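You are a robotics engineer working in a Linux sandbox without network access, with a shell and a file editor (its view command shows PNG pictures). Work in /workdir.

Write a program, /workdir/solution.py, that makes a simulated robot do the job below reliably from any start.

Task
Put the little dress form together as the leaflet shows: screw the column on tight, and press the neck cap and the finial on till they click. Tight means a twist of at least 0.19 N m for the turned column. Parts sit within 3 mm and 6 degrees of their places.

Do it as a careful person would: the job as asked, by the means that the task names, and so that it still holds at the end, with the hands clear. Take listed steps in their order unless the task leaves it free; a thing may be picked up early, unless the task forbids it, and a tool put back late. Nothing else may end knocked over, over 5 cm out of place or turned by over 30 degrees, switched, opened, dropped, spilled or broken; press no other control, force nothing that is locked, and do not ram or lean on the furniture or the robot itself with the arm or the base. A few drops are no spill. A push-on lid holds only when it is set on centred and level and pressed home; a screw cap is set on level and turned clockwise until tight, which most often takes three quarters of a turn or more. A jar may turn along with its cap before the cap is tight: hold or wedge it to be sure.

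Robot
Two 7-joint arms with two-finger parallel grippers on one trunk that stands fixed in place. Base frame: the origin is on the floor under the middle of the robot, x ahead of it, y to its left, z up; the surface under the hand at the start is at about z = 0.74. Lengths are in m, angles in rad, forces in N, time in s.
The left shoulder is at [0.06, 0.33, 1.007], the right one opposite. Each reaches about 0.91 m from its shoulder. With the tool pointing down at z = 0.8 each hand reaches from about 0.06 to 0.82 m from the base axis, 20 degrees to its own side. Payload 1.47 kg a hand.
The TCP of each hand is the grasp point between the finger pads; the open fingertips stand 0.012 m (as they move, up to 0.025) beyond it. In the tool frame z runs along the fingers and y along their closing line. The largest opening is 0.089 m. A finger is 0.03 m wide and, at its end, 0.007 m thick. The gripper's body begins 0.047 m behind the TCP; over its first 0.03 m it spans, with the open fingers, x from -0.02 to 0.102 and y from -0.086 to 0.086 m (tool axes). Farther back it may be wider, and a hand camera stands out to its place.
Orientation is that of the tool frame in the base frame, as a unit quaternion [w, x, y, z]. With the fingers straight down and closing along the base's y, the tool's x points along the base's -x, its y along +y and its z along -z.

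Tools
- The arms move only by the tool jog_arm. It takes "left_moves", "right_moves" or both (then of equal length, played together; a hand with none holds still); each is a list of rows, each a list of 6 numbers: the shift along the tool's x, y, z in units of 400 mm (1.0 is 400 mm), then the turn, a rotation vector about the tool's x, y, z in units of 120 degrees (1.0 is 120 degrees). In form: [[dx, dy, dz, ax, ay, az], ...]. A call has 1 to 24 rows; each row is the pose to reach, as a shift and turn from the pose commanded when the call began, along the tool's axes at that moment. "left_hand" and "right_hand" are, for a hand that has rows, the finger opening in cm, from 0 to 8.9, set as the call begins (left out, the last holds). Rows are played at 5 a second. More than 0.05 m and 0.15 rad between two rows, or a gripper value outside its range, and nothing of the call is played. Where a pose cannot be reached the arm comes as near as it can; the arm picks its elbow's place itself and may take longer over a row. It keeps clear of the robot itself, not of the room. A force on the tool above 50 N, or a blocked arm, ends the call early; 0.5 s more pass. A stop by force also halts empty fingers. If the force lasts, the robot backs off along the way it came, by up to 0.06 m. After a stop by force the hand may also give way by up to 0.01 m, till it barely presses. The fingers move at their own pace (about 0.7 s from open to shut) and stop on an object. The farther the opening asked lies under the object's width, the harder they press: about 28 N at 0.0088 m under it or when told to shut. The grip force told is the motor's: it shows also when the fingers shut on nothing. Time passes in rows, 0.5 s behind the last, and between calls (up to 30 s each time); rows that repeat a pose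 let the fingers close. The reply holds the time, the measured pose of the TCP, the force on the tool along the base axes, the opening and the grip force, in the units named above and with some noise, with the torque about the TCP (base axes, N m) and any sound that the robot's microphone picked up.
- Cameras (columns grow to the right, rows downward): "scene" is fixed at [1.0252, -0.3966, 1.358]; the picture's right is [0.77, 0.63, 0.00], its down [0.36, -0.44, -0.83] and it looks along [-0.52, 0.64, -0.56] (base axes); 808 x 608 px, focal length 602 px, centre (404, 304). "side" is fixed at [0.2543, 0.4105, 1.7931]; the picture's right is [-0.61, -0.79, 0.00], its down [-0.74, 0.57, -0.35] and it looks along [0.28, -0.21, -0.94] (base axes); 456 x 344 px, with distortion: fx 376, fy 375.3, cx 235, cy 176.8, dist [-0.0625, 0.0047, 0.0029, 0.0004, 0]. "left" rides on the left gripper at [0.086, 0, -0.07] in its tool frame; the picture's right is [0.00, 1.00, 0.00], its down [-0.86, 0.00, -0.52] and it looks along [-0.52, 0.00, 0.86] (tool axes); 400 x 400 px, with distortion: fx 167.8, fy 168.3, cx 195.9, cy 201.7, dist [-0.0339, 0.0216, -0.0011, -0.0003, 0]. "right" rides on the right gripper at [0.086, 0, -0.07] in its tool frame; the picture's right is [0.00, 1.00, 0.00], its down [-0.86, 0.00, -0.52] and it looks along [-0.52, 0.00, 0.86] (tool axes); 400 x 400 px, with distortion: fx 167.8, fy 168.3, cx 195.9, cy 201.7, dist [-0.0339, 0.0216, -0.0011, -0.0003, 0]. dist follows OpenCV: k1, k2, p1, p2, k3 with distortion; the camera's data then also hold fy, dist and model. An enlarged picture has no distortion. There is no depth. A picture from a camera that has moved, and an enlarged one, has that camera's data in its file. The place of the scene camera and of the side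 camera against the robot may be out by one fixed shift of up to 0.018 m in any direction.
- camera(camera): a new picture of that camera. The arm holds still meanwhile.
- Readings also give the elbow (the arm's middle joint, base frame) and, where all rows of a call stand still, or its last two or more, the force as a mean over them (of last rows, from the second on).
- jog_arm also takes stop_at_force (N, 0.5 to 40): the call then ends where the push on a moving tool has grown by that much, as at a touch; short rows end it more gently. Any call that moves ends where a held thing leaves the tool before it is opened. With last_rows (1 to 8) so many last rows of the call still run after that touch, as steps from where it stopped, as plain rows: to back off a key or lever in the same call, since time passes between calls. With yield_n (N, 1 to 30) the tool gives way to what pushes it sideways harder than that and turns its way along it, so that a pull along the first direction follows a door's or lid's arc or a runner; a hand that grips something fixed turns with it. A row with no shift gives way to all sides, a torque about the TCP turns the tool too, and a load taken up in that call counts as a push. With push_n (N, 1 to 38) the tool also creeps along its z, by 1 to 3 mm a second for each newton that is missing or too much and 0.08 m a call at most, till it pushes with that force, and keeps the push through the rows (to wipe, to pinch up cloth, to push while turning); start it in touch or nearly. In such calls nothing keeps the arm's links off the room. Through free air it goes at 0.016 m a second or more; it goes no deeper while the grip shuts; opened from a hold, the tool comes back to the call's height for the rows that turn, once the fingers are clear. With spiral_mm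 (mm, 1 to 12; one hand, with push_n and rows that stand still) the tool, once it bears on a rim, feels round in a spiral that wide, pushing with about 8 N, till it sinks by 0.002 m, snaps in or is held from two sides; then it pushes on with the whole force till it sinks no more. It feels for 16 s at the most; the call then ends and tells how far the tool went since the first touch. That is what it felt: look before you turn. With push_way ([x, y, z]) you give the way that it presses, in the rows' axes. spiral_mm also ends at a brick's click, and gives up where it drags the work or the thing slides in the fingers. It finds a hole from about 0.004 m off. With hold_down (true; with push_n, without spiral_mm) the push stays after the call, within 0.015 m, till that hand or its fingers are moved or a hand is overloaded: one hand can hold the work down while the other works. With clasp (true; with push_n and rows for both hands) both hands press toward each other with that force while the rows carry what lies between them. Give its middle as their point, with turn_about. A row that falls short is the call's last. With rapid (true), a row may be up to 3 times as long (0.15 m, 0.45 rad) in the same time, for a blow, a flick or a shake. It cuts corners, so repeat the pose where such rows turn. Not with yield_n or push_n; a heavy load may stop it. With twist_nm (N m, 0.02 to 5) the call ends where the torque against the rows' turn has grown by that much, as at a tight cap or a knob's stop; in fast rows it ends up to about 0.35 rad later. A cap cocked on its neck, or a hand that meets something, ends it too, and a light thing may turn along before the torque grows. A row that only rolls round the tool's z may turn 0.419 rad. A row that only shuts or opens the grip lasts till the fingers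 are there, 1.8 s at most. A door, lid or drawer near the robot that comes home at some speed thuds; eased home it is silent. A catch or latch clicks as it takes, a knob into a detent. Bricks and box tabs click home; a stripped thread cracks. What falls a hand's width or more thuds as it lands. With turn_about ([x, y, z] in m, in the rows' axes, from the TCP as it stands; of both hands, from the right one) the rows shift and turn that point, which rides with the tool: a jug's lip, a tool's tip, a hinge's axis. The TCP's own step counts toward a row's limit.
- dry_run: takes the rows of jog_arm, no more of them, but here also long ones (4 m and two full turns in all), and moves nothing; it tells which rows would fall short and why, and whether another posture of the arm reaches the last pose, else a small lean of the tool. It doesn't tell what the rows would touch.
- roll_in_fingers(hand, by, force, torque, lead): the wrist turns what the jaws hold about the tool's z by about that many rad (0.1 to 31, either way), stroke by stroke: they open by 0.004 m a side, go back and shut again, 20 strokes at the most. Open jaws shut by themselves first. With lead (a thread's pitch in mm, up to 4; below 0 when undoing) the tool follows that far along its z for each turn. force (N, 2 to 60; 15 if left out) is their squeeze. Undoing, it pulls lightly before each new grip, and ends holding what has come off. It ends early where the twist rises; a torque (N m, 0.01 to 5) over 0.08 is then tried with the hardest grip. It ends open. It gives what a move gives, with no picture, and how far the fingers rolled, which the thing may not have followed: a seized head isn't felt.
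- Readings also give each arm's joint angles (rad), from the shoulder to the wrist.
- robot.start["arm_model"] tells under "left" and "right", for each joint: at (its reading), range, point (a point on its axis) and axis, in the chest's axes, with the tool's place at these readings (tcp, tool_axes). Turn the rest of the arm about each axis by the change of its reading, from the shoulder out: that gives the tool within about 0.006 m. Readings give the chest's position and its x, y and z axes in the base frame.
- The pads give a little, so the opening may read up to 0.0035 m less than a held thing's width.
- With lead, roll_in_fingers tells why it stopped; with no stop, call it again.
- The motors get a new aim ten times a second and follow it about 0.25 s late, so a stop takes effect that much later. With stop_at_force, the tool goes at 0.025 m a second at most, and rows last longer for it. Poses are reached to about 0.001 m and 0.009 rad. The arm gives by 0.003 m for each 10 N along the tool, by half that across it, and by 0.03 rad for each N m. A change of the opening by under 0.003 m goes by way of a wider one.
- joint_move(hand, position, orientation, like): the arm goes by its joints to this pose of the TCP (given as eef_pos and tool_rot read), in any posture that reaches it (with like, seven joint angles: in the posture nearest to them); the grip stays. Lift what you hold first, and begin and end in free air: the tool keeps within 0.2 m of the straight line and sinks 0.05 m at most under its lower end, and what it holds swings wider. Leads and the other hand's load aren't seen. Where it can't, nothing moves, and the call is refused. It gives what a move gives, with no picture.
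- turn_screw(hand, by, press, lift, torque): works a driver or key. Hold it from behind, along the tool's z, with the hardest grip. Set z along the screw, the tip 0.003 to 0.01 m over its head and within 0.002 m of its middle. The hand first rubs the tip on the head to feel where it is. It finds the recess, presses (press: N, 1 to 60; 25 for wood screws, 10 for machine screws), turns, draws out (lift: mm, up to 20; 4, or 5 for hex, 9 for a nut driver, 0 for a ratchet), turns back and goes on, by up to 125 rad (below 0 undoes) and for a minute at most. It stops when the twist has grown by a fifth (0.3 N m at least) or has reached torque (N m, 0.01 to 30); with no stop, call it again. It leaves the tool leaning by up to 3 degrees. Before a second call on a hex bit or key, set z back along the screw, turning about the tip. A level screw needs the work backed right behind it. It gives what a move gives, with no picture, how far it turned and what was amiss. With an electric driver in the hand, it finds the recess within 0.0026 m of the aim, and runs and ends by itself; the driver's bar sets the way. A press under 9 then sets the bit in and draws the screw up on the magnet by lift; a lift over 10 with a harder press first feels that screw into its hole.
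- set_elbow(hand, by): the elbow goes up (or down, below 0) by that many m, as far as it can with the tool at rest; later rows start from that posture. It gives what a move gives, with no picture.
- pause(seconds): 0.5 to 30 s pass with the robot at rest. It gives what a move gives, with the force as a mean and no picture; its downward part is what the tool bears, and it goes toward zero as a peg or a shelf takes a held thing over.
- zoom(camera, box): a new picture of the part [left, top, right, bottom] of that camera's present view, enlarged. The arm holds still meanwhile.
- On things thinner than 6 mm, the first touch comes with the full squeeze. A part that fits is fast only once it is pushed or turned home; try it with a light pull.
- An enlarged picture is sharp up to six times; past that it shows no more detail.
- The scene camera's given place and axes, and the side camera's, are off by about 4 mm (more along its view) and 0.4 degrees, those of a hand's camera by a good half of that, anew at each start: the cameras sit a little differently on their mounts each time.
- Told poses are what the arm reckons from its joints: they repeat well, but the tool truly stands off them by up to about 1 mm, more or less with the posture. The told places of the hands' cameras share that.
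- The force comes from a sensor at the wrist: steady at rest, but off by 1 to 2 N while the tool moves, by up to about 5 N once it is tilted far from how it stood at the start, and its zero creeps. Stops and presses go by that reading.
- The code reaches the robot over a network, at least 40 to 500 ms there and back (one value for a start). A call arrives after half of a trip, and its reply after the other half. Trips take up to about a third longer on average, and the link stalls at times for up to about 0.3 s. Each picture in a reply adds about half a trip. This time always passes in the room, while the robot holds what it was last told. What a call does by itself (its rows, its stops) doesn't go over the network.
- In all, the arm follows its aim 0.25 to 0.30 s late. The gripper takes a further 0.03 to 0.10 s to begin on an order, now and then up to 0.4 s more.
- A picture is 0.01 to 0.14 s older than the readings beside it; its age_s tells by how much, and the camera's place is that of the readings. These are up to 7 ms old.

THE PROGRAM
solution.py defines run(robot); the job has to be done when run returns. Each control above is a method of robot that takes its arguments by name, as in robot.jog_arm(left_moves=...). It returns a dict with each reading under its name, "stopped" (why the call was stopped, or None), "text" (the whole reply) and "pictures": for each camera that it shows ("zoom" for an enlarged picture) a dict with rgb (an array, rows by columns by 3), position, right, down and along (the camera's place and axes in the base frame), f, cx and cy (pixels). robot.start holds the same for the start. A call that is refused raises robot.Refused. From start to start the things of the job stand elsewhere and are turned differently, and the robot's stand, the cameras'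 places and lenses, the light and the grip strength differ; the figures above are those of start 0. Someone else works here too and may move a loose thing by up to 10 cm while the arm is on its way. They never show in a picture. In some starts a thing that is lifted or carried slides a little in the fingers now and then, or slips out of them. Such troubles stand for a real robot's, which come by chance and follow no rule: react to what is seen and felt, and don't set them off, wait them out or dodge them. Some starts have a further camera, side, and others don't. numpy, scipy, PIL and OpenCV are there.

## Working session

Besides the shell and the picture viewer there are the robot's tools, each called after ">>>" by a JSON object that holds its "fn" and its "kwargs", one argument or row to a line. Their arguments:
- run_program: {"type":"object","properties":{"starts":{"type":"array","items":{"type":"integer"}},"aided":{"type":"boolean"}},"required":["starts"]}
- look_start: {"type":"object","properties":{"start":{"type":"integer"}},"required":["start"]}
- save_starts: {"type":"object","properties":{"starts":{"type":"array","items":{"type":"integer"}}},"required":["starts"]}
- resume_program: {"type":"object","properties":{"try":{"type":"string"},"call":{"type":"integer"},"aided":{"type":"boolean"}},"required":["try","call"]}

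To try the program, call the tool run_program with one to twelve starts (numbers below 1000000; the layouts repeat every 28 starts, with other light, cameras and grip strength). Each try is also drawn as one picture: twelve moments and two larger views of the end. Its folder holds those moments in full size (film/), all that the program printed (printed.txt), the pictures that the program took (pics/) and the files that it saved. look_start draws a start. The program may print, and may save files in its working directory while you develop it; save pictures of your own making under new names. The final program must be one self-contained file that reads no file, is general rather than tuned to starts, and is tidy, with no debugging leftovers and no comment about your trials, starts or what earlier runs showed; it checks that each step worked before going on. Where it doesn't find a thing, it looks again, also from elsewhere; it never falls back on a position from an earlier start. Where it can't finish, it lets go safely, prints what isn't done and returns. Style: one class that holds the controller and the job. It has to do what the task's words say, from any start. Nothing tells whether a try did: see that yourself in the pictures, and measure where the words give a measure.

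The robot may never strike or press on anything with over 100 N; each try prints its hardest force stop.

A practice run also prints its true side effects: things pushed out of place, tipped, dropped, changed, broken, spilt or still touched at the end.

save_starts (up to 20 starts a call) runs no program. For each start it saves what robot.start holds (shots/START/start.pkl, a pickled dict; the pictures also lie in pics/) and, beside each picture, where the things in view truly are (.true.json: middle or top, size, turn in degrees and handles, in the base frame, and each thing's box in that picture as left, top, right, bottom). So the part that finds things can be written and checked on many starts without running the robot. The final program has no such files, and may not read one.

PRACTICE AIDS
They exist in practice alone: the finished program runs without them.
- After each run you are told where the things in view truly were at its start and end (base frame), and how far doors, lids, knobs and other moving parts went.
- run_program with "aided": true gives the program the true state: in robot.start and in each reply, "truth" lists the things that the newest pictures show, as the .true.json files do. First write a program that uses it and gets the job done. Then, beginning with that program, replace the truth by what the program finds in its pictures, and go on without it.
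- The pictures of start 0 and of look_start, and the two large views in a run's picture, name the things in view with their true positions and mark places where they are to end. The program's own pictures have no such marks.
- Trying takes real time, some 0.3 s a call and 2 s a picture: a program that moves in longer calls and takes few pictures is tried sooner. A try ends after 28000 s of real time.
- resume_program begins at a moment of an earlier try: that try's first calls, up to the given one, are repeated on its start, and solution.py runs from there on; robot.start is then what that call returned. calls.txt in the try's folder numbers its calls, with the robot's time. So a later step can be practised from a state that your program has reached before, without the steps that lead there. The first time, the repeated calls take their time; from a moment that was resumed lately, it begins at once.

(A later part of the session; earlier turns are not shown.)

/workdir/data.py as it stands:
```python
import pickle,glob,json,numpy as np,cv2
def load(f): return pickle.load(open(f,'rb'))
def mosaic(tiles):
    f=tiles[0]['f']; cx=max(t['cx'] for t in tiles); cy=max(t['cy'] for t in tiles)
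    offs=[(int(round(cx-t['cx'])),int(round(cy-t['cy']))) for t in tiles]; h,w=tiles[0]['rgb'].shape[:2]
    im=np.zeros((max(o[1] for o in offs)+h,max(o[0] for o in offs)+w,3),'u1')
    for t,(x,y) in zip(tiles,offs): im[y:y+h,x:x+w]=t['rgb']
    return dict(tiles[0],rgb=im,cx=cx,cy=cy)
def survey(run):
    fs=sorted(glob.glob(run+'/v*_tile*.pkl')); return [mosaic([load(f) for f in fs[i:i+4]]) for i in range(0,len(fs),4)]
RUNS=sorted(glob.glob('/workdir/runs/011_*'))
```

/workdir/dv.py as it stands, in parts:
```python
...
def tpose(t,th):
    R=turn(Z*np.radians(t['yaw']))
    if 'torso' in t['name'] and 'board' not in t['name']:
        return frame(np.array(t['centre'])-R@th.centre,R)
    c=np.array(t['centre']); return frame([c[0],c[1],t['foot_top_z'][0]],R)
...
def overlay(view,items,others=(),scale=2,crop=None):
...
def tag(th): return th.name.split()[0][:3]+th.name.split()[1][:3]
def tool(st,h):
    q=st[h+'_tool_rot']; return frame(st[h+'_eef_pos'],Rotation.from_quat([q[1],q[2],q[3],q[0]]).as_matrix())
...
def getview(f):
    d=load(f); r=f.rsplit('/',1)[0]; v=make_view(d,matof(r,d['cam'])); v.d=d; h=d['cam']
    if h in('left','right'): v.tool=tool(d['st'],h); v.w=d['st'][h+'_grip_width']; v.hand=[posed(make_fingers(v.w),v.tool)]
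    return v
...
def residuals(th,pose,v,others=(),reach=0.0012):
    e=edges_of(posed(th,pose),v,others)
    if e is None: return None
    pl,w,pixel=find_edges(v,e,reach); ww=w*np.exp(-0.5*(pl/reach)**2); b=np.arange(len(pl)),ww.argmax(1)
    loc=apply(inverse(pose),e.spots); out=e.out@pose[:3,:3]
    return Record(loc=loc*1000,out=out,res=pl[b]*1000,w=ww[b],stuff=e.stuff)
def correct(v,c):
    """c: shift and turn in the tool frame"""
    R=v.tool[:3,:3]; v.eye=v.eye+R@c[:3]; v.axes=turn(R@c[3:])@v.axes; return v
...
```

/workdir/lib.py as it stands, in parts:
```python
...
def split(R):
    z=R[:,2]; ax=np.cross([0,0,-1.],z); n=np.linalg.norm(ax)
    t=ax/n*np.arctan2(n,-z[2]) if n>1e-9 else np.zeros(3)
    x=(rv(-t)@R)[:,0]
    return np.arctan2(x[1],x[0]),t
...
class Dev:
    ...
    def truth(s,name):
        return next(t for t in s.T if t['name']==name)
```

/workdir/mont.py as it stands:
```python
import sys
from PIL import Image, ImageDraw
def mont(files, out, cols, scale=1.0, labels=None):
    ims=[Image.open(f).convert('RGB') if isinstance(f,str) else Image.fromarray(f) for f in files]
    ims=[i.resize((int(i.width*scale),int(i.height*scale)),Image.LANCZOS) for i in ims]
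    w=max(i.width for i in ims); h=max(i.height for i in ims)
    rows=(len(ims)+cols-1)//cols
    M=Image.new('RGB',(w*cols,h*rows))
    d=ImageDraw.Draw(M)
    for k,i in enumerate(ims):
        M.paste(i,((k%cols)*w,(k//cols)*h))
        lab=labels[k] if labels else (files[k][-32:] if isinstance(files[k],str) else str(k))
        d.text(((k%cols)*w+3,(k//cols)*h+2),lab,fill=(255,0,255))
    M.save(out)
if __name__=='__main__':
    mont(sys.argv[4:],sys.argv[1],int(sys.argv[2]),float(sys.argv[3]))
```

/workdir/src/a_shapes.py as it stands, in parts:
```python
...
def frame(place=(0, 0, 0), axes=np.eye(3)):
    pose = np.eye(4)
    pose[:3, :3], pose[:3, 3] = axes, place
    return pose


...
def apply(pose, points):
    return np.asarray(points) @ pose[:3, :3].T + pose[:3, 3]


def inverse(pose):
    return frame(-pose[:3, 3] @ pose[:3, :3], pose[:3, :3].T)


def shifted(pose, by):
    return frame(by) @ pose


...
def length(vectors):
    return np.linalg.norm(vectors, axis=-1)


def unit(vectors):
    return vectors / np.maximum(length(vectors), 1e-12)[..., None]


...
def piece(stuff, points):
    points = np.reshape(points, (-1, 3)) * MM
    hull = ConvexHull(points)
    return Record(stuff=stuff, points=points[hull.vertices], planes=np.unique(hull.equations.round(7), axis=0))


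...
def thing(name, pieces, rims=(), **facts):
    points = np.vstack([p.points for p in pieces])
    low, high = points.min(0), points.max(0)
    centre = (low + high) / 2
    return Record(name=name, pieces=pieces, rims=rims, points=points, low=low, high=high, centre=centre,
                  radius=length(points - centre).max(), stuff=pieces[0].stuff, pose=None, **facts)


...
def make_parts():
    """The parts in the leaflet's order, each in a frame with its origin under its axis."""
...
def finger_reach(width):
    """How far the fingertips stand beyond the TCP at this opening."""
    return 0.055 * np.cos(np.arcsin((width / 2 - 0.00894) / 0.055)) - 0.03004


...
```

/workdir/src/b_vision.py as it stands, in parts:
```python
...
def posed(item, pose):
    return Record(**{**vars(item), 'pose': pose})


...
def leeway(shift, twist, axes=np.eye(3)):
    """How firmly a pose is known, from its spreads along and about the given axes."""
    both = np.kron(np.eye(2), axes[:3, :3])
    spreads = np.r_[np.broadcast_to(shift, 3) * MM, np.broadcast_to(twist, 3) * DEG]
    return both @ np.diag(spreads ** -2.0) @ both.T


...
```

>>> {"fn": "run_program", "kwargs": {
  "starts": [3,11,30,32,38,59,67,57],
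  "aided": true
}}

```text
start 3: the program ran to its end; ended at 121 s after 75 calls; force stops 0; side effects: none; picture: runs/012_start3/film.png
truly, at the start (base frame, m): studded foot middle [0.516, -0.068, 0.761], turned 25.0 degrees; cross foot middle [0.57, 0.042, 0.751], turned -164.0 degrees; brass rosette middle [0.684, 0.021, 0.744], turned -63.0 degrees; steel pole middle [0.691, 0.271, 0.794], turned -90.0 degrees; brass sleeve middle [0.729, 0.378, 0.751], turned -128.0 degrees; linen torso middle [0.595, -0.424, 0.815], turned -117.0 degrees; turned column middle [0.457, 0.112, 0.766], turned 57.0 degrees; neck cap middle [0.589, -0.15, 0.75], turned 119.0 degrees; brass finial middle [0.526, -0.332, 0.755], turned 99.0 degrees; torso board middle [0.62, -0.255, 0.75], turned -90.0 degrees; stand parts board middle [0.628, 0.206, 0.755], turned -90.0 degrees
truly, at the end (base frame, m): studded foot middle [0.516, -0.068, 0.761], turned 25.0 degrees; cross foot middle [0.57, 0.042, 0.751], turned -164.0 degrees; brass rosette middle [0.684, 0.021, 0.744], turned -63.0 degrees; steel pole middle [0.691, 0.271, 0.794], turned -90.0 degrees; brass sleeve middle [0.729, 0.378, 0.751], turned -128.0 degrees; linen torso middle [0.595, -0.424, 0.815], turned -117.0 degrees; turned column middle [0.457, 0.112, 0.766], turned 57.0 degrees; neck cap middle [0.589, -0.15, 0.75], turned 119.0 degrees; brass finial middle [0.526, -0.332, 0.755], turned 99.0 degrees

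start 11: the program ran to its end; ended at 141 s after 75 calls; force stops 0; side effects: none; picture: runs/012_start11/film.png
truly, at the start (base frame, m): studded foot middle [0.465, -0.085, 0.761], turned 100.0 degrees; cross foot middle [0.595, 0.044, 0.751], turned 25.0 degrees; brass rosette middle [0.432, 0.303, 0.744], turned 43.0 degrees; steel pole middle [0.658, 0.29, 0.794], turned -97.0 degrees; brass sleeve middle [0.685, 0.217, 0.759], turned -136.0 degrees; linen torso middle [0.681, -0.378, 0.815], turned -54.0 degrees; turned column middle [0.591, 0.251, 0.774], turned -42.0 degrees; neck cap middle [0.646, -0.049, 0.75], turned 51.0 degrees; brass finial middle [0.472, -0.366, 0.755], turned -134.0 degrees; torso board middle [0.57, -0.255, 0.75], turned -90.0 degrees; stand parts board middle [0.589, 0.231, 0.755], turned -97.0 degrees
truly, at the end (base frame, m): studded foot middle [0.465, -0.085, 0.761], turned 100.0 degrees; cross foot middle [0.595, 0.044, 0.751], turned 25.0 degrees; brass rosette middle [0.432, 0.303, 0.744], turned 43.0 degrees; steel pole middle [0.658, 0.29, 0.794], turned -97.0 degrees; brass sleeve middle [0.685, 0.217, 0.759], turned -136.0 degrees; linen torso middle [0.681, -0.378, 0.815], turned -54.0 degrees; turned column middle [0.591, 0.251, 0.774], turned -42.0 degrees; neck cap middle [0.646, -0.049, 0.75], turned 51.0 degrees; brass finial middle [0.472, -0.366, 0.755], turned -134.0 degrees

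start 30: the program ran to its end; ended at 109 s after 75 calls; force stops 0; side effects: none; picture: runs/012_start30/film.png
truly, at the start (base frame, m): studded foot middle [0.48, -0.235, 0.761], turned -100.0 degrees; cross foot middle [0.507, 0.195, 0.759], turned -110.0 degrees; brass rosette middle [0.609, -0.09, 0.744], turned -138.0 degrees; steel pole middle [0.671, 0.163, 0.794], turned -121.0 degrees; brass sleeve middle [0.751, -0.022, 0.751], turned -35.0 degrees; linen torso middle [0.742, -0.186, 0.815], turned -106.0 degrees; turned column middle [0.497, -0.087, 0.766], turned -85.0 degrees; neck cap middle [0.576, -0.277, 0.758], turned 98.0 degrees; brass finial middle [0.749, -0.372, 0.755], turned 136.0 degrees; stand parts board middle [0.585, 0.137, 0.755], turned -121.0 degrees; torso board middle [0.605, -0.338, 0.75], turned -92.0 degrees
truly, at the end (base frame, m): studded foot middle [0.48, -0.235, 0.761], turned -100.0 degrees; cross foot middle [0.507, 0.195, 0.759], turned -110.0 degrees; brass rosette middle [0.609, -0.09, 0.744], turned -138.0 degrees; steel pole middle [0.671, 0.163, 0.794], turned -121.0 degrees; brass sleeve middle [0.751, -0.022, 0.751], turned -35.0 degrees; linen torso middle [0.742, -0.186, 0.815], turned -106.0 degrees; turned column middle [0.497, -0.087, 0.766], turned -85.0 degrees; neck cap middle [0.576, -0.277, 0.758], turned 98.0 degrees; brass finial middle [0.749, -0.372, 0.755], turned 136.0 degrees

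start 32: the program ran to its end; ended at 89 s after 56 calls; force stops 0; side effects: none; picture: runs/012_start32/film.png
truly, at the start (base frame, m): studded foot middle [0.636, 0.062, 0.761], turned 68.0 degrees; cross foot middle [0.698, 0.229, 0.758], turned 86.0 degrees; brass rosette middle [0.629, 0.374, 0.751], turned -51.0 degrees; steel pole middle [0.679, 0.341, 0.794], turned -84.0 degrees; brass sleeve middle [0.474, 0.241, 0.751], turned 88.0 degrees; linen torso middle [0.622, -0.374, 0.815], turned 116.0 degrees; turned column middle [0.634, 0.261, 0.774], turned -168.0 degrees; neck cap middle [0.723, -0.217, 0.75], turned -40.0 degrees; brass finial middle [0.641, -0.086, 0.755], turned -80.0 degrees; stand parts board middle [0.624, 0.268, 0.755], turned -84.0 degrees; torso board middle [0.62, -0.205, 0.75], turned -90.0 degrees
truly, at the end (base frame, m): studded foot middle [0.636, 0.062, 0.761], turned 68.0 degrees; cross foot middle [0.698, 0.229, 0.758], turned 86.0 degrees; brass rosette middle [0.629, 0.374, 0.751], turned -51.0 degrees; steel pole middle [0.679, 0.341, 0.794], turned -84.0 degrees; brass sleeve middle [0.474, 0.241, 0.751], turned 88.0 degrees; linen torso middle [0.622, -0.374, 0.815], turned 116.0 degrees; turned column middle [0.634, 0.261, 0.774], turned -168.0 degrees; neck cap middle [0.723, -0.217, 0.75], turned -40.0 degrees; brass finial middle [0.641, -0.086, 0.755], turned -80.0 degrees

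start 38: the program ran to its end; ended at 124 s after 75 calls; force stops 0; side effects: none; picture: runs/012_start38/film.png
truly, at the start (base frame, m): studded foot middle [0.519, -0.05, 0.761], turned -9.0 degrees; cross foot middle [0.723, -0.191, 0.751], turned -179.0 degrees; brass rosette middle [0.466, -0.151, 0.744], turned 88.0 degrees; steel pole middle [0.595, 0.223, 0.794], turned -62.0 degrees; brass sleeve middle [0.754, 0.116, 0.751], turned -4.0 degrees; linen torso middle [0.657, -0.277, 0.823], turned -142.0 degrees; turned column middle [0.452, 0.064, 0.753], turned -61.0 degrees; neck cap middle [0.482, -0.224, 0.75], turned 151.0 degrees; brass finial middle [0.519, -0.291, 0.755], turned 60.0 degrees; stand parts board middle [0.571, 0.136, 0.755], turned -62.0 degrees; torso board middle [0.621, -0.338, 0.75], turned -89.0 degrees
truly, at the end (base frame, m): studded foot middle [0.519, -0.05, 0.761], turned -9.0 degrees; cross foot middle [0.723, -0.191, 0.751], turned -179.0 degrees; brass rosette middle [0.466, -0.151, 0.744], turned 88.0 degrees; steel pole middle [0.595, 0.223, 0.794], turned -62.0 degrees; brass sleeve middle [0.754, 0.116, 0.751], turned -4.0 degrees; linen torso middle [0.657, -0.277, 0.823], turned -142.0 degrees; turned column middle [0.452, 0.064, 0.753], turned -61.0 degrees; neck cap middle [0.482, -0.224, 0.75], turned 151.0 degrees; brass finial middle [0.519, -0.291, 0.755], turned 60.0 degrees
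#40 jog_arm left {} | t: 69.3 eef_pos:[0.3351,0.3883,1.0992] wrist_force:[0.1,0.0,-0.1] wrist_torque:[0.0,0.01,-0.01] grip_width:0.0888 finger_force:0.1 the left forearm leant on something, up to 24 N stops so far: 1 stopped in row 13 (left hand): the arm was blocked; the commanded pose is now the measured one

start 59: the program ran to its end; ended at 113 s after 75 calls; force stops 0; side effects: none; picture: runs/012_start59/film.png
truly, at the start (base frame, m): studded foot middle [0.516, -0.068, 0.761], turned 25.0 degrees; cross foot middle [0.57, 0.042, 0.751], turned -164.0 degrees; brass rosette middle [0.684, 0.021, 0.744], turned -63.0 degrees; steel pole middle [0.691, 0.271, 0.794], turned -90.0 degrees; brass sleeve middle [0.729, 0.378, 0.751], turned -128.0 degrees; linen torso middle [0.595, -0.425, 0.815], turned -117.0 degrees; turned column middle [0.458, 0.111, 0.766], turned 57.0 degrees; neck cap middle [0.589, -0.15, 0.75], turned 119.0 degrees; brass finial middle [0.526, -0.332, 0.755], turned 99.0 degrees; torso board middle [0.62, -0.255, 0.75], turned -90.0 degrees; stand parts board middle [0.628, 0.206, 0.755], turned -90.0 degrees
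truly, at the end (base frame, m): studded foot middle [0.516, -0.068, 0.761], turned 25.0 degrees; cross foot middle [0.57, 0.042, 0.751], turned -164.0 degrees; brass rosette middle [0.684, 0.021, 0.744], turned -63.0 degrees; steel pole middle [0.691, 0.271, 0.794], turned -90.0 degrees; brass sleeve middle [0.729, 0.378, 0.751], turned -128.0 degrees; linen torso middle [0.595, -0.425, 0.815], turned -117.0 degrees; turned column middle [0.458, 0.111, 0.766], turned 57.0 degrees; neck cap middle [0.589, -0.15, 0.75], turned 119.0 degrees; brass finial middle [0.526, -0.332, 0.755], turned 99.0 degrees

start 67: the program ran to its end; ended at 124 s after 75 calls; force stops 0; side effects: none; picture: runs/012_start67/film.png
truly, at the start (base frame, m): studded foot middle [0.465, -0.085, 0.761], turned 100.0 degrees; cross foot middle [0.595, 0.044, 0.751], turned 25.0 degrees; brass rosette middle [0.432, 0.303, 0.744], turned 43.0 degrees; steel pole middle [0.658, 0.29, 0.794], turned -97.0 degrees; brass sleeve middle [0.685, 0.217, 0.759], turned -136.0 degrees; linen torso middle [0.681, -0.378, 0.815], turned -54.0 degrees; turned column middle [0.591, 0.251, 0.774], turned -42.0 degrees; neck cap middle [0.646, -0.049, 0.75], turned 51.0 degrees; brass finial middle [0.472, -0.366, 0.755], turned -134.0 degrees; torso board middle [0.57, -0.255, 0.75], turned -90.0 degrees; stand parts board middle [0.589, 0.232, 0.755], turned -97.0 degrees
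truly, at the end (base frame, m): studded foot middle [0.465, -0.085, 0.761], turned 100.0 degrees; cross foot middle [0.595, 0.044, 0.751], turned 25.0 degrees; brass rosette middle [0.432, 0.303, 0.744], turned 43.0 degrees; steel pole middle [0.658, 0.29, 0.794], turned -97.0 degrees; brass sleeve middle [0.685, 0.217, 0.759], turned -136.0 degrees; linen torso middle [0.681, -0.378, 0.815], turned -54.0 degrees; turned column middle [0.591, 0.251, 0.774], turned -42.0 degrees; neck cap middle [0.646, -0.049, 0.75], turned 51.0 degrees; brass finial middle [0.472, -0.366, 0.755], turned -134.0 degrees

start 57: the program ran to its end; ended at 114 s after 75 calls; force stops 0; side effects: none; picture: runs/012_start57/film.png
truly, at the start (base frame, m): studded foot middle [0.452, -0.054, 0.761], turned 25.0 degrees; cross foot middle [0.642, -0.062, 0.751], turned 177.0 degrees; brass rosette middle [0.565, 0.023, 0.744], turned -131.0 degrees; steel pole middle [0.654, 0.347, 0.794], turned -96.0 degrees; brass sleeve middle [0.568, 0.12, 0.751], turned -89.0 degrees; linen torso middle [0.684, 0.011, 0.815], turned -76.0 degrees; turned column middle [0.411, 0.043, 0.766], turned 62.0 degrees; neck cap middle [0.567, -0.346, 0.75], turned -97.0 degrees; brass finial middle [0.503, 0.03, 0.755], turned 28.0 degrees; stand parts board middle [0.586, 0.288, 0.755], turned -96.0 degrees; torso board middle [0.559, -0.213, 0.75], turned -91.0 degrees; leaflet middle [0.871, 0.371, 0.873], turned -104.0 degrees
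truly, at the end (base frame, m): studded foot middle [0.452, -0.054, 0.761], turned 25.0 degrees; cross foot middle [0.642, -0.062, 0.751], turned 177.0 degrees; brass rosette middle [0.565, 0.023, 0.744], turned -131.0 degrees; steel pole middle [0.654, 0.347, 0.794], turned -96.0 degrees; brass sleeve middle [0.568, 0.12, 0.751], turned -89.0 degrees; linen torso middle [0.684, 0.011, 0.815], turned -76.0 degrees; turned column middle [0.465, 0.099, 0.766], turned 63.0 degrees; neck cap middle [0.567, -0.346, 0.75], turned -97.0 degrees; brass finial middle [0.503, 0.03, 0.755], turned 28.0 degrees
```

```bash
cd /workdir && python3 -c "
from dv import *
import glob
for f in sorted(glob.glob('runs/012_start38/v*'))[:14]:
    d=load(f); print(f[-18:],d['st']['left_eef_pos'],d['st']['left_elbow'],d['st']['left_joint angles'])
"; cat runs/012_start38/calls.txt | sed -n 36,44p; python3 mont.py tmp/a.png 3 0.78 runs/012_start38/film/*0[5-8]* runs/012_start38/pics/000_s*.png shots/10/pics/000_side.png; ls runs/012_start38/film
```

```text
rt38/v009_fing.pkl [0.5504, 0.2213, 1.0586] [0.005, 0.3079, 1.2988] [-0.094, -0.36, 0.328, 2.416, -0.14, 0.394, 0.367]
rt38/v012_fing.pkl [0.5504, 0.2213, 1.0586] [0.005, 0.3079, 1.2988] [-0.094, -0.36, 0.328, 2.416, -0.14, 0.394, 0.367]
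rt38/v015_fing.pkl [0.5504, 0.2213, 1.0585] [0.005, 0.3079, 1.2988] [-0.094, -0.36, 0.328, 2.416, -0.14, 0.394, 0.367]
rt38/v018_fing.pkl [0.5504, 0.2213, 1.0586] [0.005, 0.3079, 1.2988] [-0.094, -0.36, 0.328, 2.416, -0.14, 0.394, 0.367]
022_cal_stufoo.pkl [0.5175, -0.0505, 0.8143] [0.258, 0.244, 1.212] [0.3, 0.649, 0.476, 1.663, -0.353, 0.918, -2.133]
024_cal_stufoo.pkl [0.5194, -0.0498, 0.8157] [0.235, 0.2161, 1.2192] [0.529, 0.602, 0.194, 1.667, -0.14, 0.888, -0.689]
026_cal_stufoo.pkl [0.5191, -0.0502, 0.8154] [0.2102, 0.1869, 1.2209] [0.787, 0.593, -0.115, 1.672, 0.086, 0.878, 0.726]
028_cal_stufoo.pkl [0.5191, -0.0494, 0.8144] [0.1869, 0.16, 1.2159] [1.025, 0.628, -0.4, 1.674, 0.288, 0.895, 2.168]
030_cal_stufoo.pkl [0.4647, -0.1156, 0.846] [0.176, 0.1632, 1.224] [1.021, 0.578, -0.232, 1.614, 0.155, 0.969, 1.614]
033_cal_stufoo.pkl [0.5733, 0.0159, 0.8461] [0.246, 0.248, 1.225] [0.353, 0.576, 0.243, 1.62, -0.159, 0.963, -1.611]
035_cal_stufoo.pkl [0.5197, -0.0506, 1.0142] [0.2058, 0.239, 1.2501] [0.461, 0.445, 0.312, 1.335, -0.134, 1.382, -1.489]
038_cal_stufoo.pkl [0.5192, -0.0497, 1.0144] [0.1851, 0.216, 1.252] [0.77, 0.428, -0.103, 1.342, 0.04, 1.374, 1.546]
rt38/v044_fing.pkl [0.335, 0.3883, 1.0996] [-0.0742, 0.4421, 1.248] [0.559, -0.782, -0.468, 2.218, -0.325, 1.646, 0.459]
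rt38/v047_fing.pkl [0.335, 0.3883, 1.0996] [-0.0742, 0.4421, 1.248] [0.559, -0.782, -0.468, 2.218, -0.325, 1.646, 0.459]
36 63.0 s jog_arm
37 64.4 s jog_arm
38 64.7 s zoom
39 65.8 s jog_arm
40 69.3 s jog_arm
41 72.0 s jog_arm
42 73.4 s jog_arm
43 74.3 s jog_arm
44 74.6 s zoom
00_0s.png
01_13s.png
02_20s.png
03_26s.png
04_40s.png
05_54s.png
06_69s.png
07_80s.png
08_94s.png
09_101s.png
10_117s.png
11_124s.png
```

View /workdir/runs/012_start38/film.png

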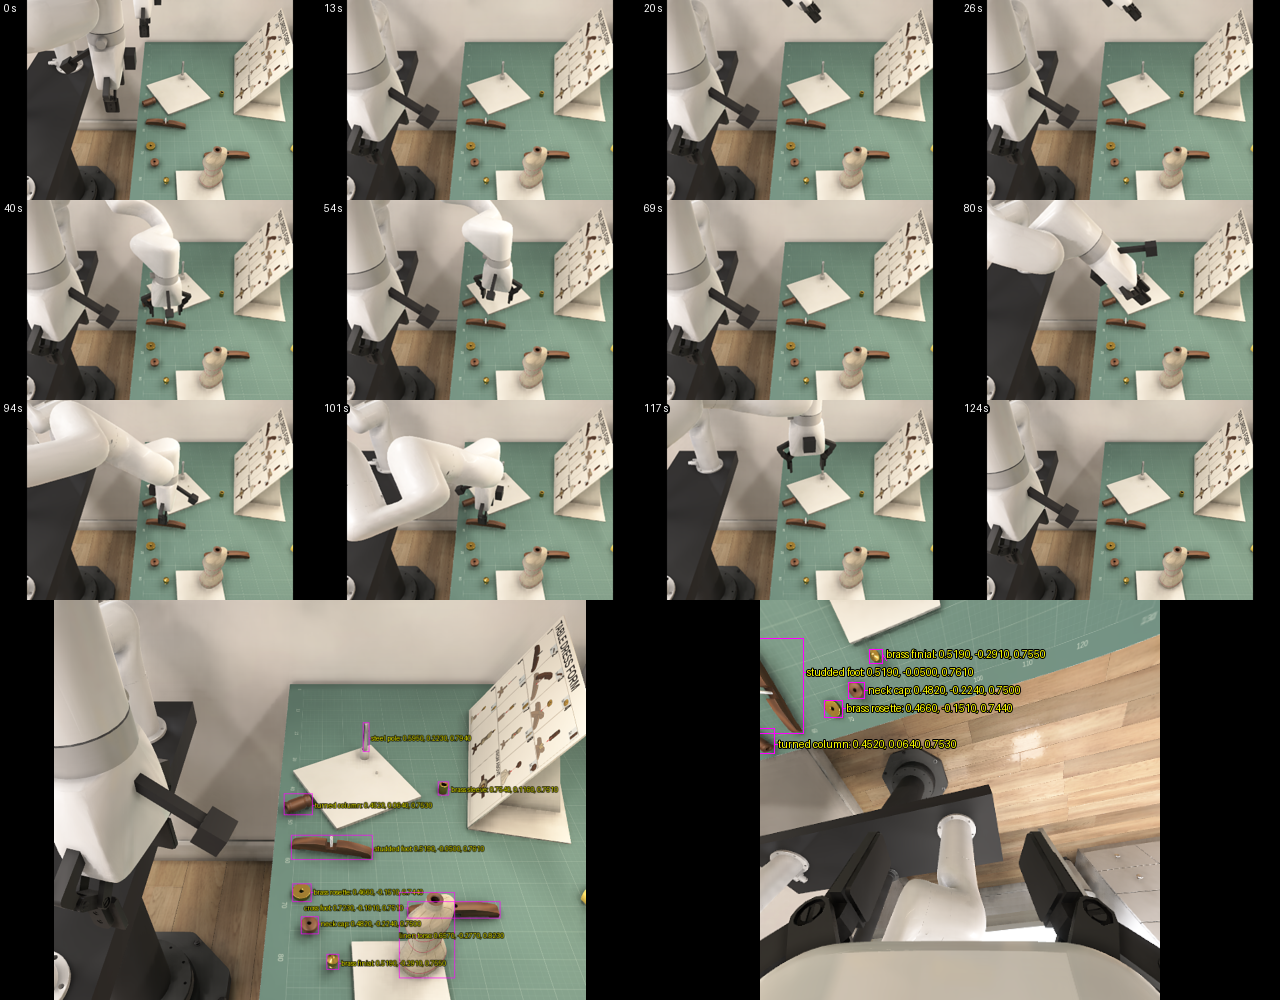

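```bash
cd /workdir && cat > t3.py <<'EOF'
from dv import *
P={tag(p):p for p in make_parts()}; C={}; ims=[]; out=[]
for r in sorted(glob.glob('/workdir/runs/012_*')):
    T=json.load(open(r+'/truth.json'))
    for h in('left','right'):
        V=[v for v in map(getview,sorted(glob.glob(r+'/v*_cal_*'))) if v.d['cam']==h]
        if not V or (r.endswith('57')and 'turcol' in V[0].d['tag']): continue
        th=P[V[0].d['tag'][4:]]; p0=tpose(T[th.name],th); c=np.zeros(6); X0=apply(p0,th.centre); e=np.zeros(2)
        for it in range(3):
            A=[];b=[];dep=[]
            for v0 in V:
                v=correct(Record(**vars(v0)),c); pp=shifted(p0,np.r_[e,0])
                res=fit(th,pp,[v],leeway((4,4,4 if it else 1),(0.3,0.3,2)),reach=0.007 if it==0 else 0.003)
                if res.score<0.35: continue
                d=apply(res.pose,th.centre)-apply(pp,th.centre); ray=unit(X0-v.eye); R=v.tool[:3,:3]; dep.append(d@ray/length(X0-v.eye)*100)
                for n in (unit(np.cross(ray,X+0.3*Y)),unit(np.cross(ray,np.cross(ray,X+0.3*Y)))):
                    A.append(np.r_[n@R,np.cross(X0-v.eye,n)@R,-n[:2]]); b.append(-n@d)
            A=np.array(A);b=np.array(b);w=np.ones(len(b)); Pm=np.eye(8)/0.002**2; Pm[:6,:6]=leeway(6,0.4)
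            for _ in range(5):
                dc=np.linalg.solve((A.T*w)@A/0.0002**2+Pm,(A.T*w)@b/0.0002**2-Pm@np.r_[c,e]); w=1/(1+((b-A@dc)/0.0005)**2)
            c=c+dc[:6]; e=e+dc[6:]
        C[r,h]=c; s=f"{r[-7:]} {h[0]} {tag(th)} {len(b)} {(c[:3]*1000).round(1)} {np.degrees(c[3:]).round(2)} e{(e*1000).round(1)} rms{np.median(abs(b-A@dc))*1480:.2f} dep%{np.median(dep):.2f}"
        o=[]
        for f in sorted(glob.glob(r+'/v*_fing*')):
            v=getview(f)
            if v.d['cam']!=h: continue
            correct(v,c); fg=v.hand[0]; v.hand=[]
            res=fit(fg,v.tool,[v],leeway(4,0.05),reach=0.004,pivot=np.array([0.016,0,0.02])); res=fit(fg,res.pose,[v],leeway(4,0.05),reach=0.002,pivot=np.array([0.016,0,0.02]))
            d=(inverse(v.tool)@res.pose)[:3,3]*1000; s+=f' | {d.round(1)} {res.score:.2f}'; o.append(d)
            if len(ims)<8: ims.append(overlay(v,[posed(fg,res.pose)],scale=1.2))
        print(s); out.append(o)
print(np.median(out,0).round(2),np.std(out,0).round(2))
pickle.dump(C,open('tmp/cams12.pkl','wb')); mont(ims,'tmp/a.png',4)
EOF
python3 t3.py
```

```text
start11 l stufoo 16 [-0.7  1.9 -3.7] [-0.04 -0.24 -0.28] e[ 1.9 -0.5] rms0.07 dep%0.18 | [1.7 0.8 1.7] 0.41 | [1.4 0.8 0.6] 0.44 | [1.2 0.8 0. ] 0.49 | [ 1.8  0.8 -1.7] 0.54
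start11 r stufoo 16 [ 1.9  1.3 -1.4] [0.2  0.02 0.03] e[-0.8  0.4] rms0.07 dep%0.28 | [ 0.1 -0.2 -0.1] 0.41 | [-0.  -0.2 -0.1] 0.40 | [-0.2 -0.2 -1.9] 0.43 | [ 0.3 -0.3 -3.3] 0.38
_start3 l stufoo 16 [ 3.  -0.5 -0.8] [ 0.15 -0.08 -0.51] e[ 1.8 -0.3] rms0.38 dep%0.03 | [1.5 1.8 0.5] 0.41 | [ 1.3  1.7 -0.5] 0.49 | [ 1.2  1.7 -1.3] 0.54 | [ 1.   1.6 -1.4] 0.54
_start3 r stufoo 16 [-2.2 -0.2  5. ] [-0.04  0.07 -0.07] e[0.3 1.1] rms0.18 dep%-0.28 | [ 0.6 -0.3 -0.7] 0.31 | [ 0.4 -0.3 -1.2] 0.39 | [ 0.3 -0.3 -1.8] 0.44 | [ 0.2 -0.3 -1.9] 0.43
start30 l crofoo 16 [-0.4 -1.3  1.4] [ 0.01 -0.26  0.01] e[-0.7 -0.9] rms0.16 dep%0.37 | [-0.3  0.5 -0.6] 0.37 | [-0.9  0.6 -1.2] 0.40 | [-0.8  0.6 -2.3] 0.48 | [-0.8  0.6 -2.8] 0.47
start30 r stufoo 16 [-1.5  1.1  3.8] [ 0.14 -0.21  0.05] e[ 1.6 -0.6] rms0.17 dep%-0.14 | [1.8 0.4 0.2] 0.35 | [ 1.3  0.4 -0.9] 0.41 | [ 1.4  0.4 -1.9] 0.49 | [ 1.5  0.4 -2.5] 0.45
start32 l brasle 16 [ 1.9 -2.2 -1.5] [-0.04 -0.04  0.16] e[-2.1 -0.3] rms0.06 dep%0.15 | [-0.9 -0.1 -0.8] 0.50 | [-1.3 -0.1 -1.8] 0.49 | [-1.2 -0.1 -2.5] 0.57 | [-1.8 -0.1 -2. ] 0.52
start38 l stufoo 16 [0.1 0.  2.2] [ 0.08 -0.1  -0.08] e[-0.4  1.3] rms0.19 dep%0.39 | [-0.5 -1.3  0.4] 0.52 | [-0.6 -1.3 -0.4] 0.57 | [-0.7 -1.3 -1.4] 0.65 | [-0.7 -1.2 -2. ] 0.56
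start38 r stufoo 16 [-1.9  1.2  5.7] [ 0.05 -0.19  0.08] e[1.  0.7] rms0.13 dep%0.04 | [1.4 0.3 1.4] 0.38 | [1.3 0.7 0.3] 0.44 | [ 1.1  0.7 -0.7] 0.44 | [ 1.2  0.7 -1.3] 0.37
start57 l stufoo 14 [-0.8 -0.6  1.6] [0.34 0.24 0.02] e[-1.3 -0.1] rms0.16 dep%0.09 | [-0.6 -0.2 -0.6] 0.48 | [-0.8 -0.2 -1.7] 0.53 | [-1.1 -0.3 -2.3] 0.57 | [-0.6 -0.3 -3.3] 0.58
start57 r stufoo 16 [-3.3  1.7  8.2] [ 0.16 -0.09  0.17] e[-0.  -0.2] rms0.26 dep%0.12 | [1.  0.3 1.5] 0.45 | [0.8 0.4 0.7] 0.45 | [0.3 0.5 0. ] 0.47 | [ 0.8  0.5 -1. ] 0.52
start59 l stufoo 16 [-0.1 -0.  -1.3] [ 0.14  0.18 -0.43] e[-1.4 -1.5] rms0.33 dep%0.10 | [-0.3  2.3 -2.2] 0.45 | [-0.4  2.3 -3.4] 0.53 | [-0.9  2.3 -3.9] 0.59 | [-1.2  2.3 -3.7] 0.55
start59 r stufoo 10 [-2.4 -1.8  1.5] [ 0.16 -0.18  0.32] e[ 0.6 -0.2] rms0.06 dep%-0.48 | [ 1.2 -0.3 -0.2] 0.08 | [ 1.5 -0.3 -1.1] 0.08 | [ 0.8 -0.2 -1.9] 0.09 | [ 0.4 -0.2 -1.6] 0.09
start67 l stufoo 16 [-1.9 -1.1  2.7] [ 0.16 -0.19 -0.31] e[-1.1 -0.6] rms0.12 dep%0.23 | [-0.2  0.9 -0.4] 0.43 | [-0.5  0.8 -0.9] 0.47 | [-0.8  0.8 -2.2] 0.54 | [-0.5  0.8 -3. ] 0.53
start67 r stufoo 16 [ 2.8  0.3 -3.8] [-0.06  0.09 -0.17] e[0.4 0.2] rms0.23 dep%0.77 | [0.7 0.1 0.8] 0.45 | [0.4 0.1 0.6] 0.43 | [ 0.3  0.1 -0.2] 0.45 | [ 0.3  0.1 -1. ] 0.35
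[[ 0.56  0.32 -0.11]
 [ 0.38  0.4  -0.85]
 [ 0.27  0.41 -1.91]
 [ 0.26  0.4  -2.  ]] [[0.89 0.85 0.99]
 [0.93 0.83 1.07]
 [0.9  0.84 1.04]
 [1.01 0.81 0.85]]
```

View /workdir/tmp/a.png

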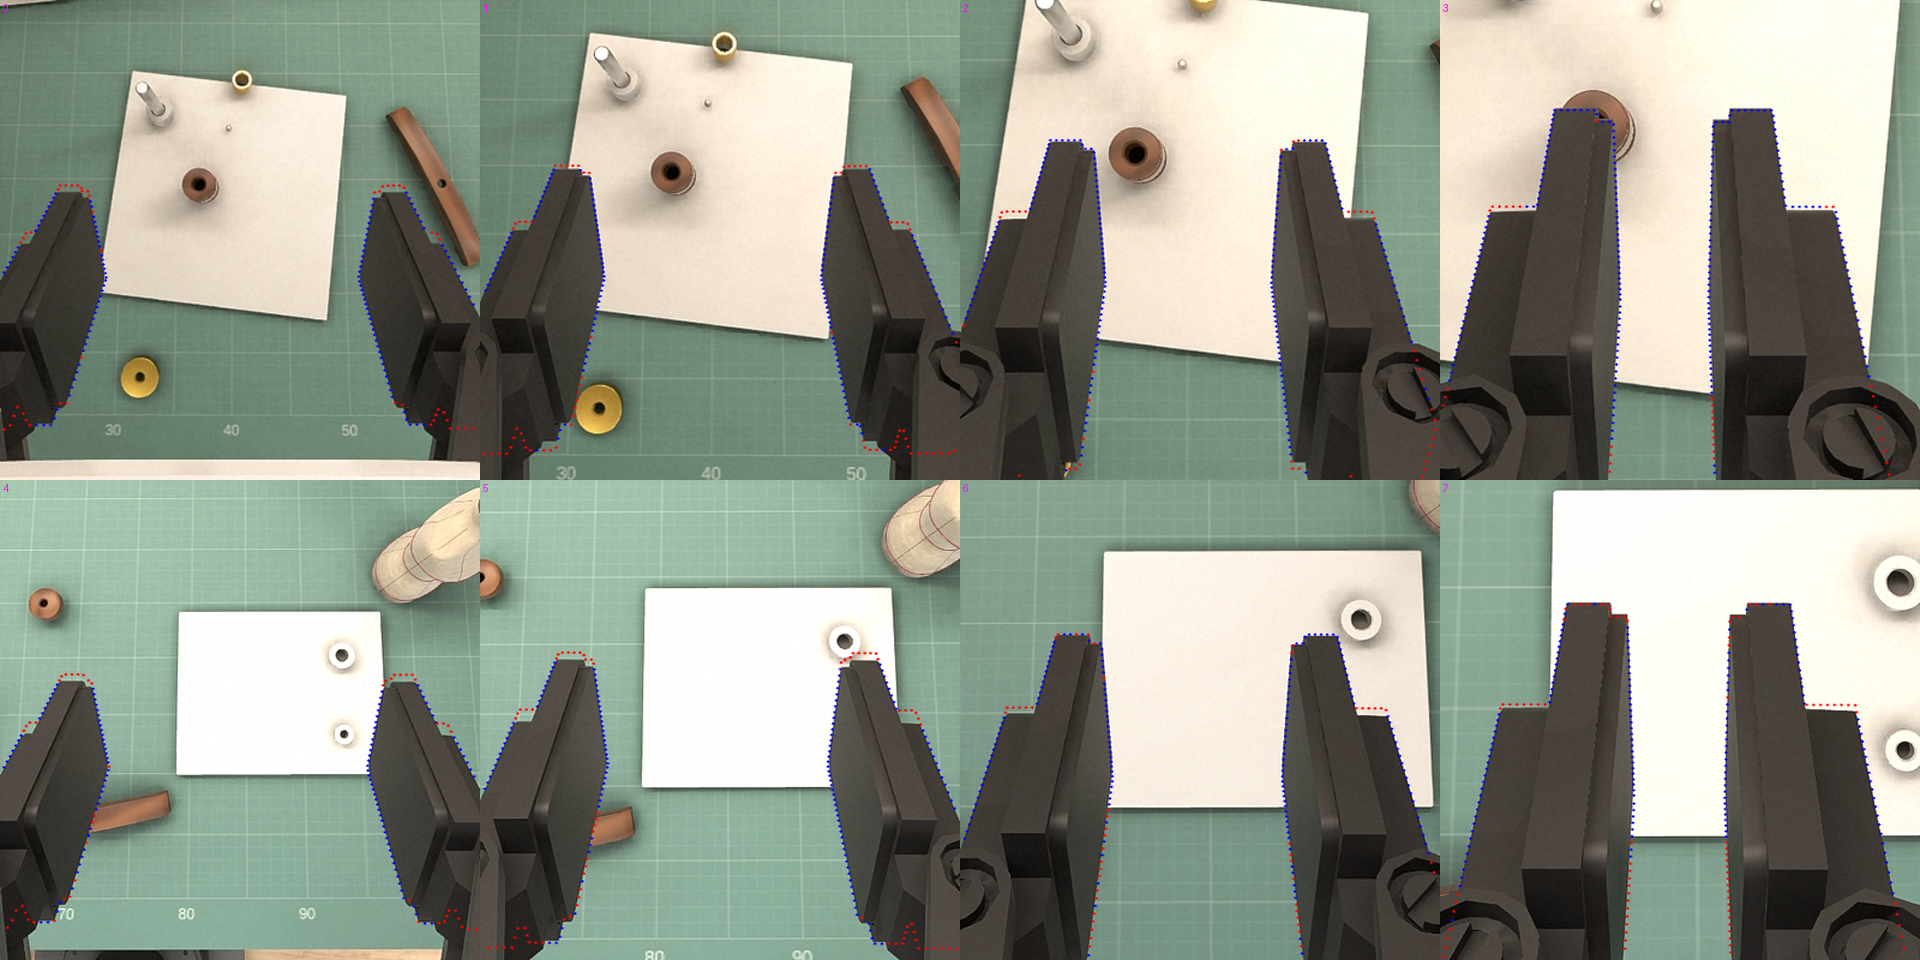

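```bash
cd /workdir && cat > t4.py <<'EOF'
from dv import *
from scipy.optimize import least_squares
C=pickle.load(open('tmp/cams12.pkl','rb'))
def plate(half,r,ys,z0,z1):
    a=np.linspace(0,np.pi/2,5); pts=[(s*(half-r+r*np.cos(t)),z1-r+r*np.sin(t)) for t in a for s in(-1,1)]+[(half,z0),(-half,z0)]
    return piece('black',[(x,y,z) for x,z in pts for y in ys])
names='g0 padt platet ribt half r padhalf padr padback ribhalf ribback'.split()
x0=np.array([0,2,7,14,16,3,15,3,1,8,8.])
def fingers(w,x):
    g0,padt,platet,ribt,half,r,ph,pr,pb,rh,rb=x; gap=w*500+g0; tip=finger_reach(w)*1000
    return thing('f',[p for s in(-1,1) for p in (plate(half,r,(s*(gap+padt),s*(gap+platet)),tip-40,tip),plate(ph,pr,(s*gap,s*(gap+padt+0.2)),tip-36,tip-pb),plate(rh,rh-0.01,(s*(gap+platet-0.2),s*(gap+ribt)),tip-45,tip-rb))])
G=[]
for (r,h),c in C.items():
    if r.endswith('59') and h=='right': continue
    V=[correct(v,c) for v in map(getview,sorted(glob.glob(r+'/v*_fing*'))) if v.d['cam']==h]
    for v in V: v.hand=[]
    G.append([V,np.zeros(3)])
x=x0.copy()
for it in range(6):
    A=[];b=[];W=[]; per=[]
    for gi,(V,s) in enumerate(G):
        for v in V:
            fg=fingers(v.w,x); pose=v.tool@frame(s)
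            if it==0:
                res=fit(fg,pose,[v],leeway(3,0.05),reach=0.004); pose=res.pose; G[gi][1]=(inverse(v.tool)@pose)[:3,3]; continue
            R=residuals(fg,pose,v,reach=0.0012 if it<4 else 0.0006); k=(R.loc[:,2]>finger_reach(v.w)*1000-24)&(R.w>0.1)
            eye=apply(inverse(pose),v.eye)*1000
            J=np.zeros((k.sum(),len(x)+3*len(G))); J[:,len(x)+3*gi:len(x)+3*gi+3]=R.out[k]
            # derivative of the support in the outward direction, by the nearest piece
            sup=lambda f:np.stack([(p.points*1000@R.out[k].T).max(0) for p in f.pieces],1)
            s0=sup(fg); gapp=abs(s0-(R.loc[k]*R.out[k]).sum(1)[:,None]); gapp+=np.array([100*(np.sign(p.points[0,1])!=np.sign(R.loc[k,1])) for p in fg.pieces]).T; j=gapp.argmin(1); ii=np.arange(len(j))
            for q in range(len(x)):
                J[:,q]=(sup(fingers(v.w,x+0.05*np.eye(len(x))[q]))[ii,j]-s0[ii,j])/0.05
            A.append(J); b.append(R.res[k]); W.append(R.w[k])
    if it==0: continue
    A=np.vstack(A);b=np.concatenate(b);W=np.concatenate(W); Pm=np.diag(np.r_[1/np.array([.3,.3,.3,.5,.05,.5,.3,.5,.5,.3,.5])**2*100,np.zeros(3*len(G))+1e-3])
    d=np.linalg.solve((A.T*W)@A/0.04+Pm,(A.T*W)@b/0.04-Pm@np.r_[x-x0,np.zeros(3*len(G))]); x+=d[:len(x)]
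    for gi,g in enumerate(G): g[1]=g[1]+d[len(x)+3*gi:len(x)+3*gi+3]/1000
    print(dict(zip(names,x.round(2).tolist())),'rms',np.sqrt(np.average((b-A@d)**2,weights=W)).round(3))
S=np.array([g[1] for g in G])*1000; print(S.mean(0).round(2),S.std(0).round(2))
o=[[ (inverse(v.tool)@fit(fingers(v.w,x),v.tool@frame(s),[v],leeway(4,0.05),reach=0.002).pose)[:3,3]-s for v in V] for V,s in G]
print((np.mean(o,0)*1000).round(2),(np.std(o,0)*1000).round(2))
v=getview(sorted(glob.glob('runs/012_start59/v*_fing*'))[5]); V,s=G[0]
mont([overlay(u,[posed(fingers(u.w,x),u.tool@frame(s))],scale=1.5) for u in V[1:3]]+[cv2.resize(v.rgb,(600,600))],'tmp/a.png',3)
print(np.percentile(v.rgb[::4,::4].mean(-1),[5,25,50,85]))
EOF
python3 t4.py
```

```text
{'g0': 0.07, 'padt': 1.99, 'platet': 6.92, 'ribt': 13.83, 'half': 15.99, 'r': 3.55, 'padhalf': 14.84, 'padr': 3.08, 'padback': 1.08, 'ribhalf': 8.1, 'ribback': 7.13} rms 0.122
{'g0': 0.08, 'padt': 2.0, 'platet': 6.91, 'ribt': 13.86, 'half': 15.99, 'r': 3.6, 'padhalf': 14.84, 'padr': 3.09, 'padback': 1.11, 'ribhalf': 8.11, 'ribback': 7.02} rms 0.118
{'g0': 0.08, 'padt': 2.0, 'platet': 6.91, 'ribt': 13.86, 'half': 15.99, 'r': 3.6, 'padhalf': 14.84, 'padr': 3.09, 'padback': 1.11, 'ribhalf': 8.11, 'ribback': 7.01} rms 0.119
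{'g0': 0.06, 'padt': 2.0, 'platet': 6.92, 'ribt': 13.86, 'half': 15.99, 'r': 3.6, 'padhalf': 14.83, 'padr': 3.08, 'padback': 1.12, 'ribhalf': 8.11, 'ribback': 7.01} rms 0.092
{'g0': 0.06, 'padt': 2.0, 'platet': 6.92, 'ribt': 13.86, 'half': 15.99, 'r': 3.6, 'padhalf': 14.83, 'padr': 3.08, 'padback': 1.12, 'ribhalf': 8.11, 'ribback': 7.01} rms 0.092
[0.29 0.38 0.29] [0.91 0.84 0.99]
[[ 0.04 -0.03  0.01]
 [-0.02 -0.    0.06]
 [-0.03  0.02  0.05]
 [-0.01  0.01  0.03]] [[0.05 0.08 0.08]
 [0.11 0.03 0.13]
 [0.08 0.02 0.09]
 [0.25 0.03 0.32]]
[ 33.33333333  63.33333333 127.         227.66666667]
```

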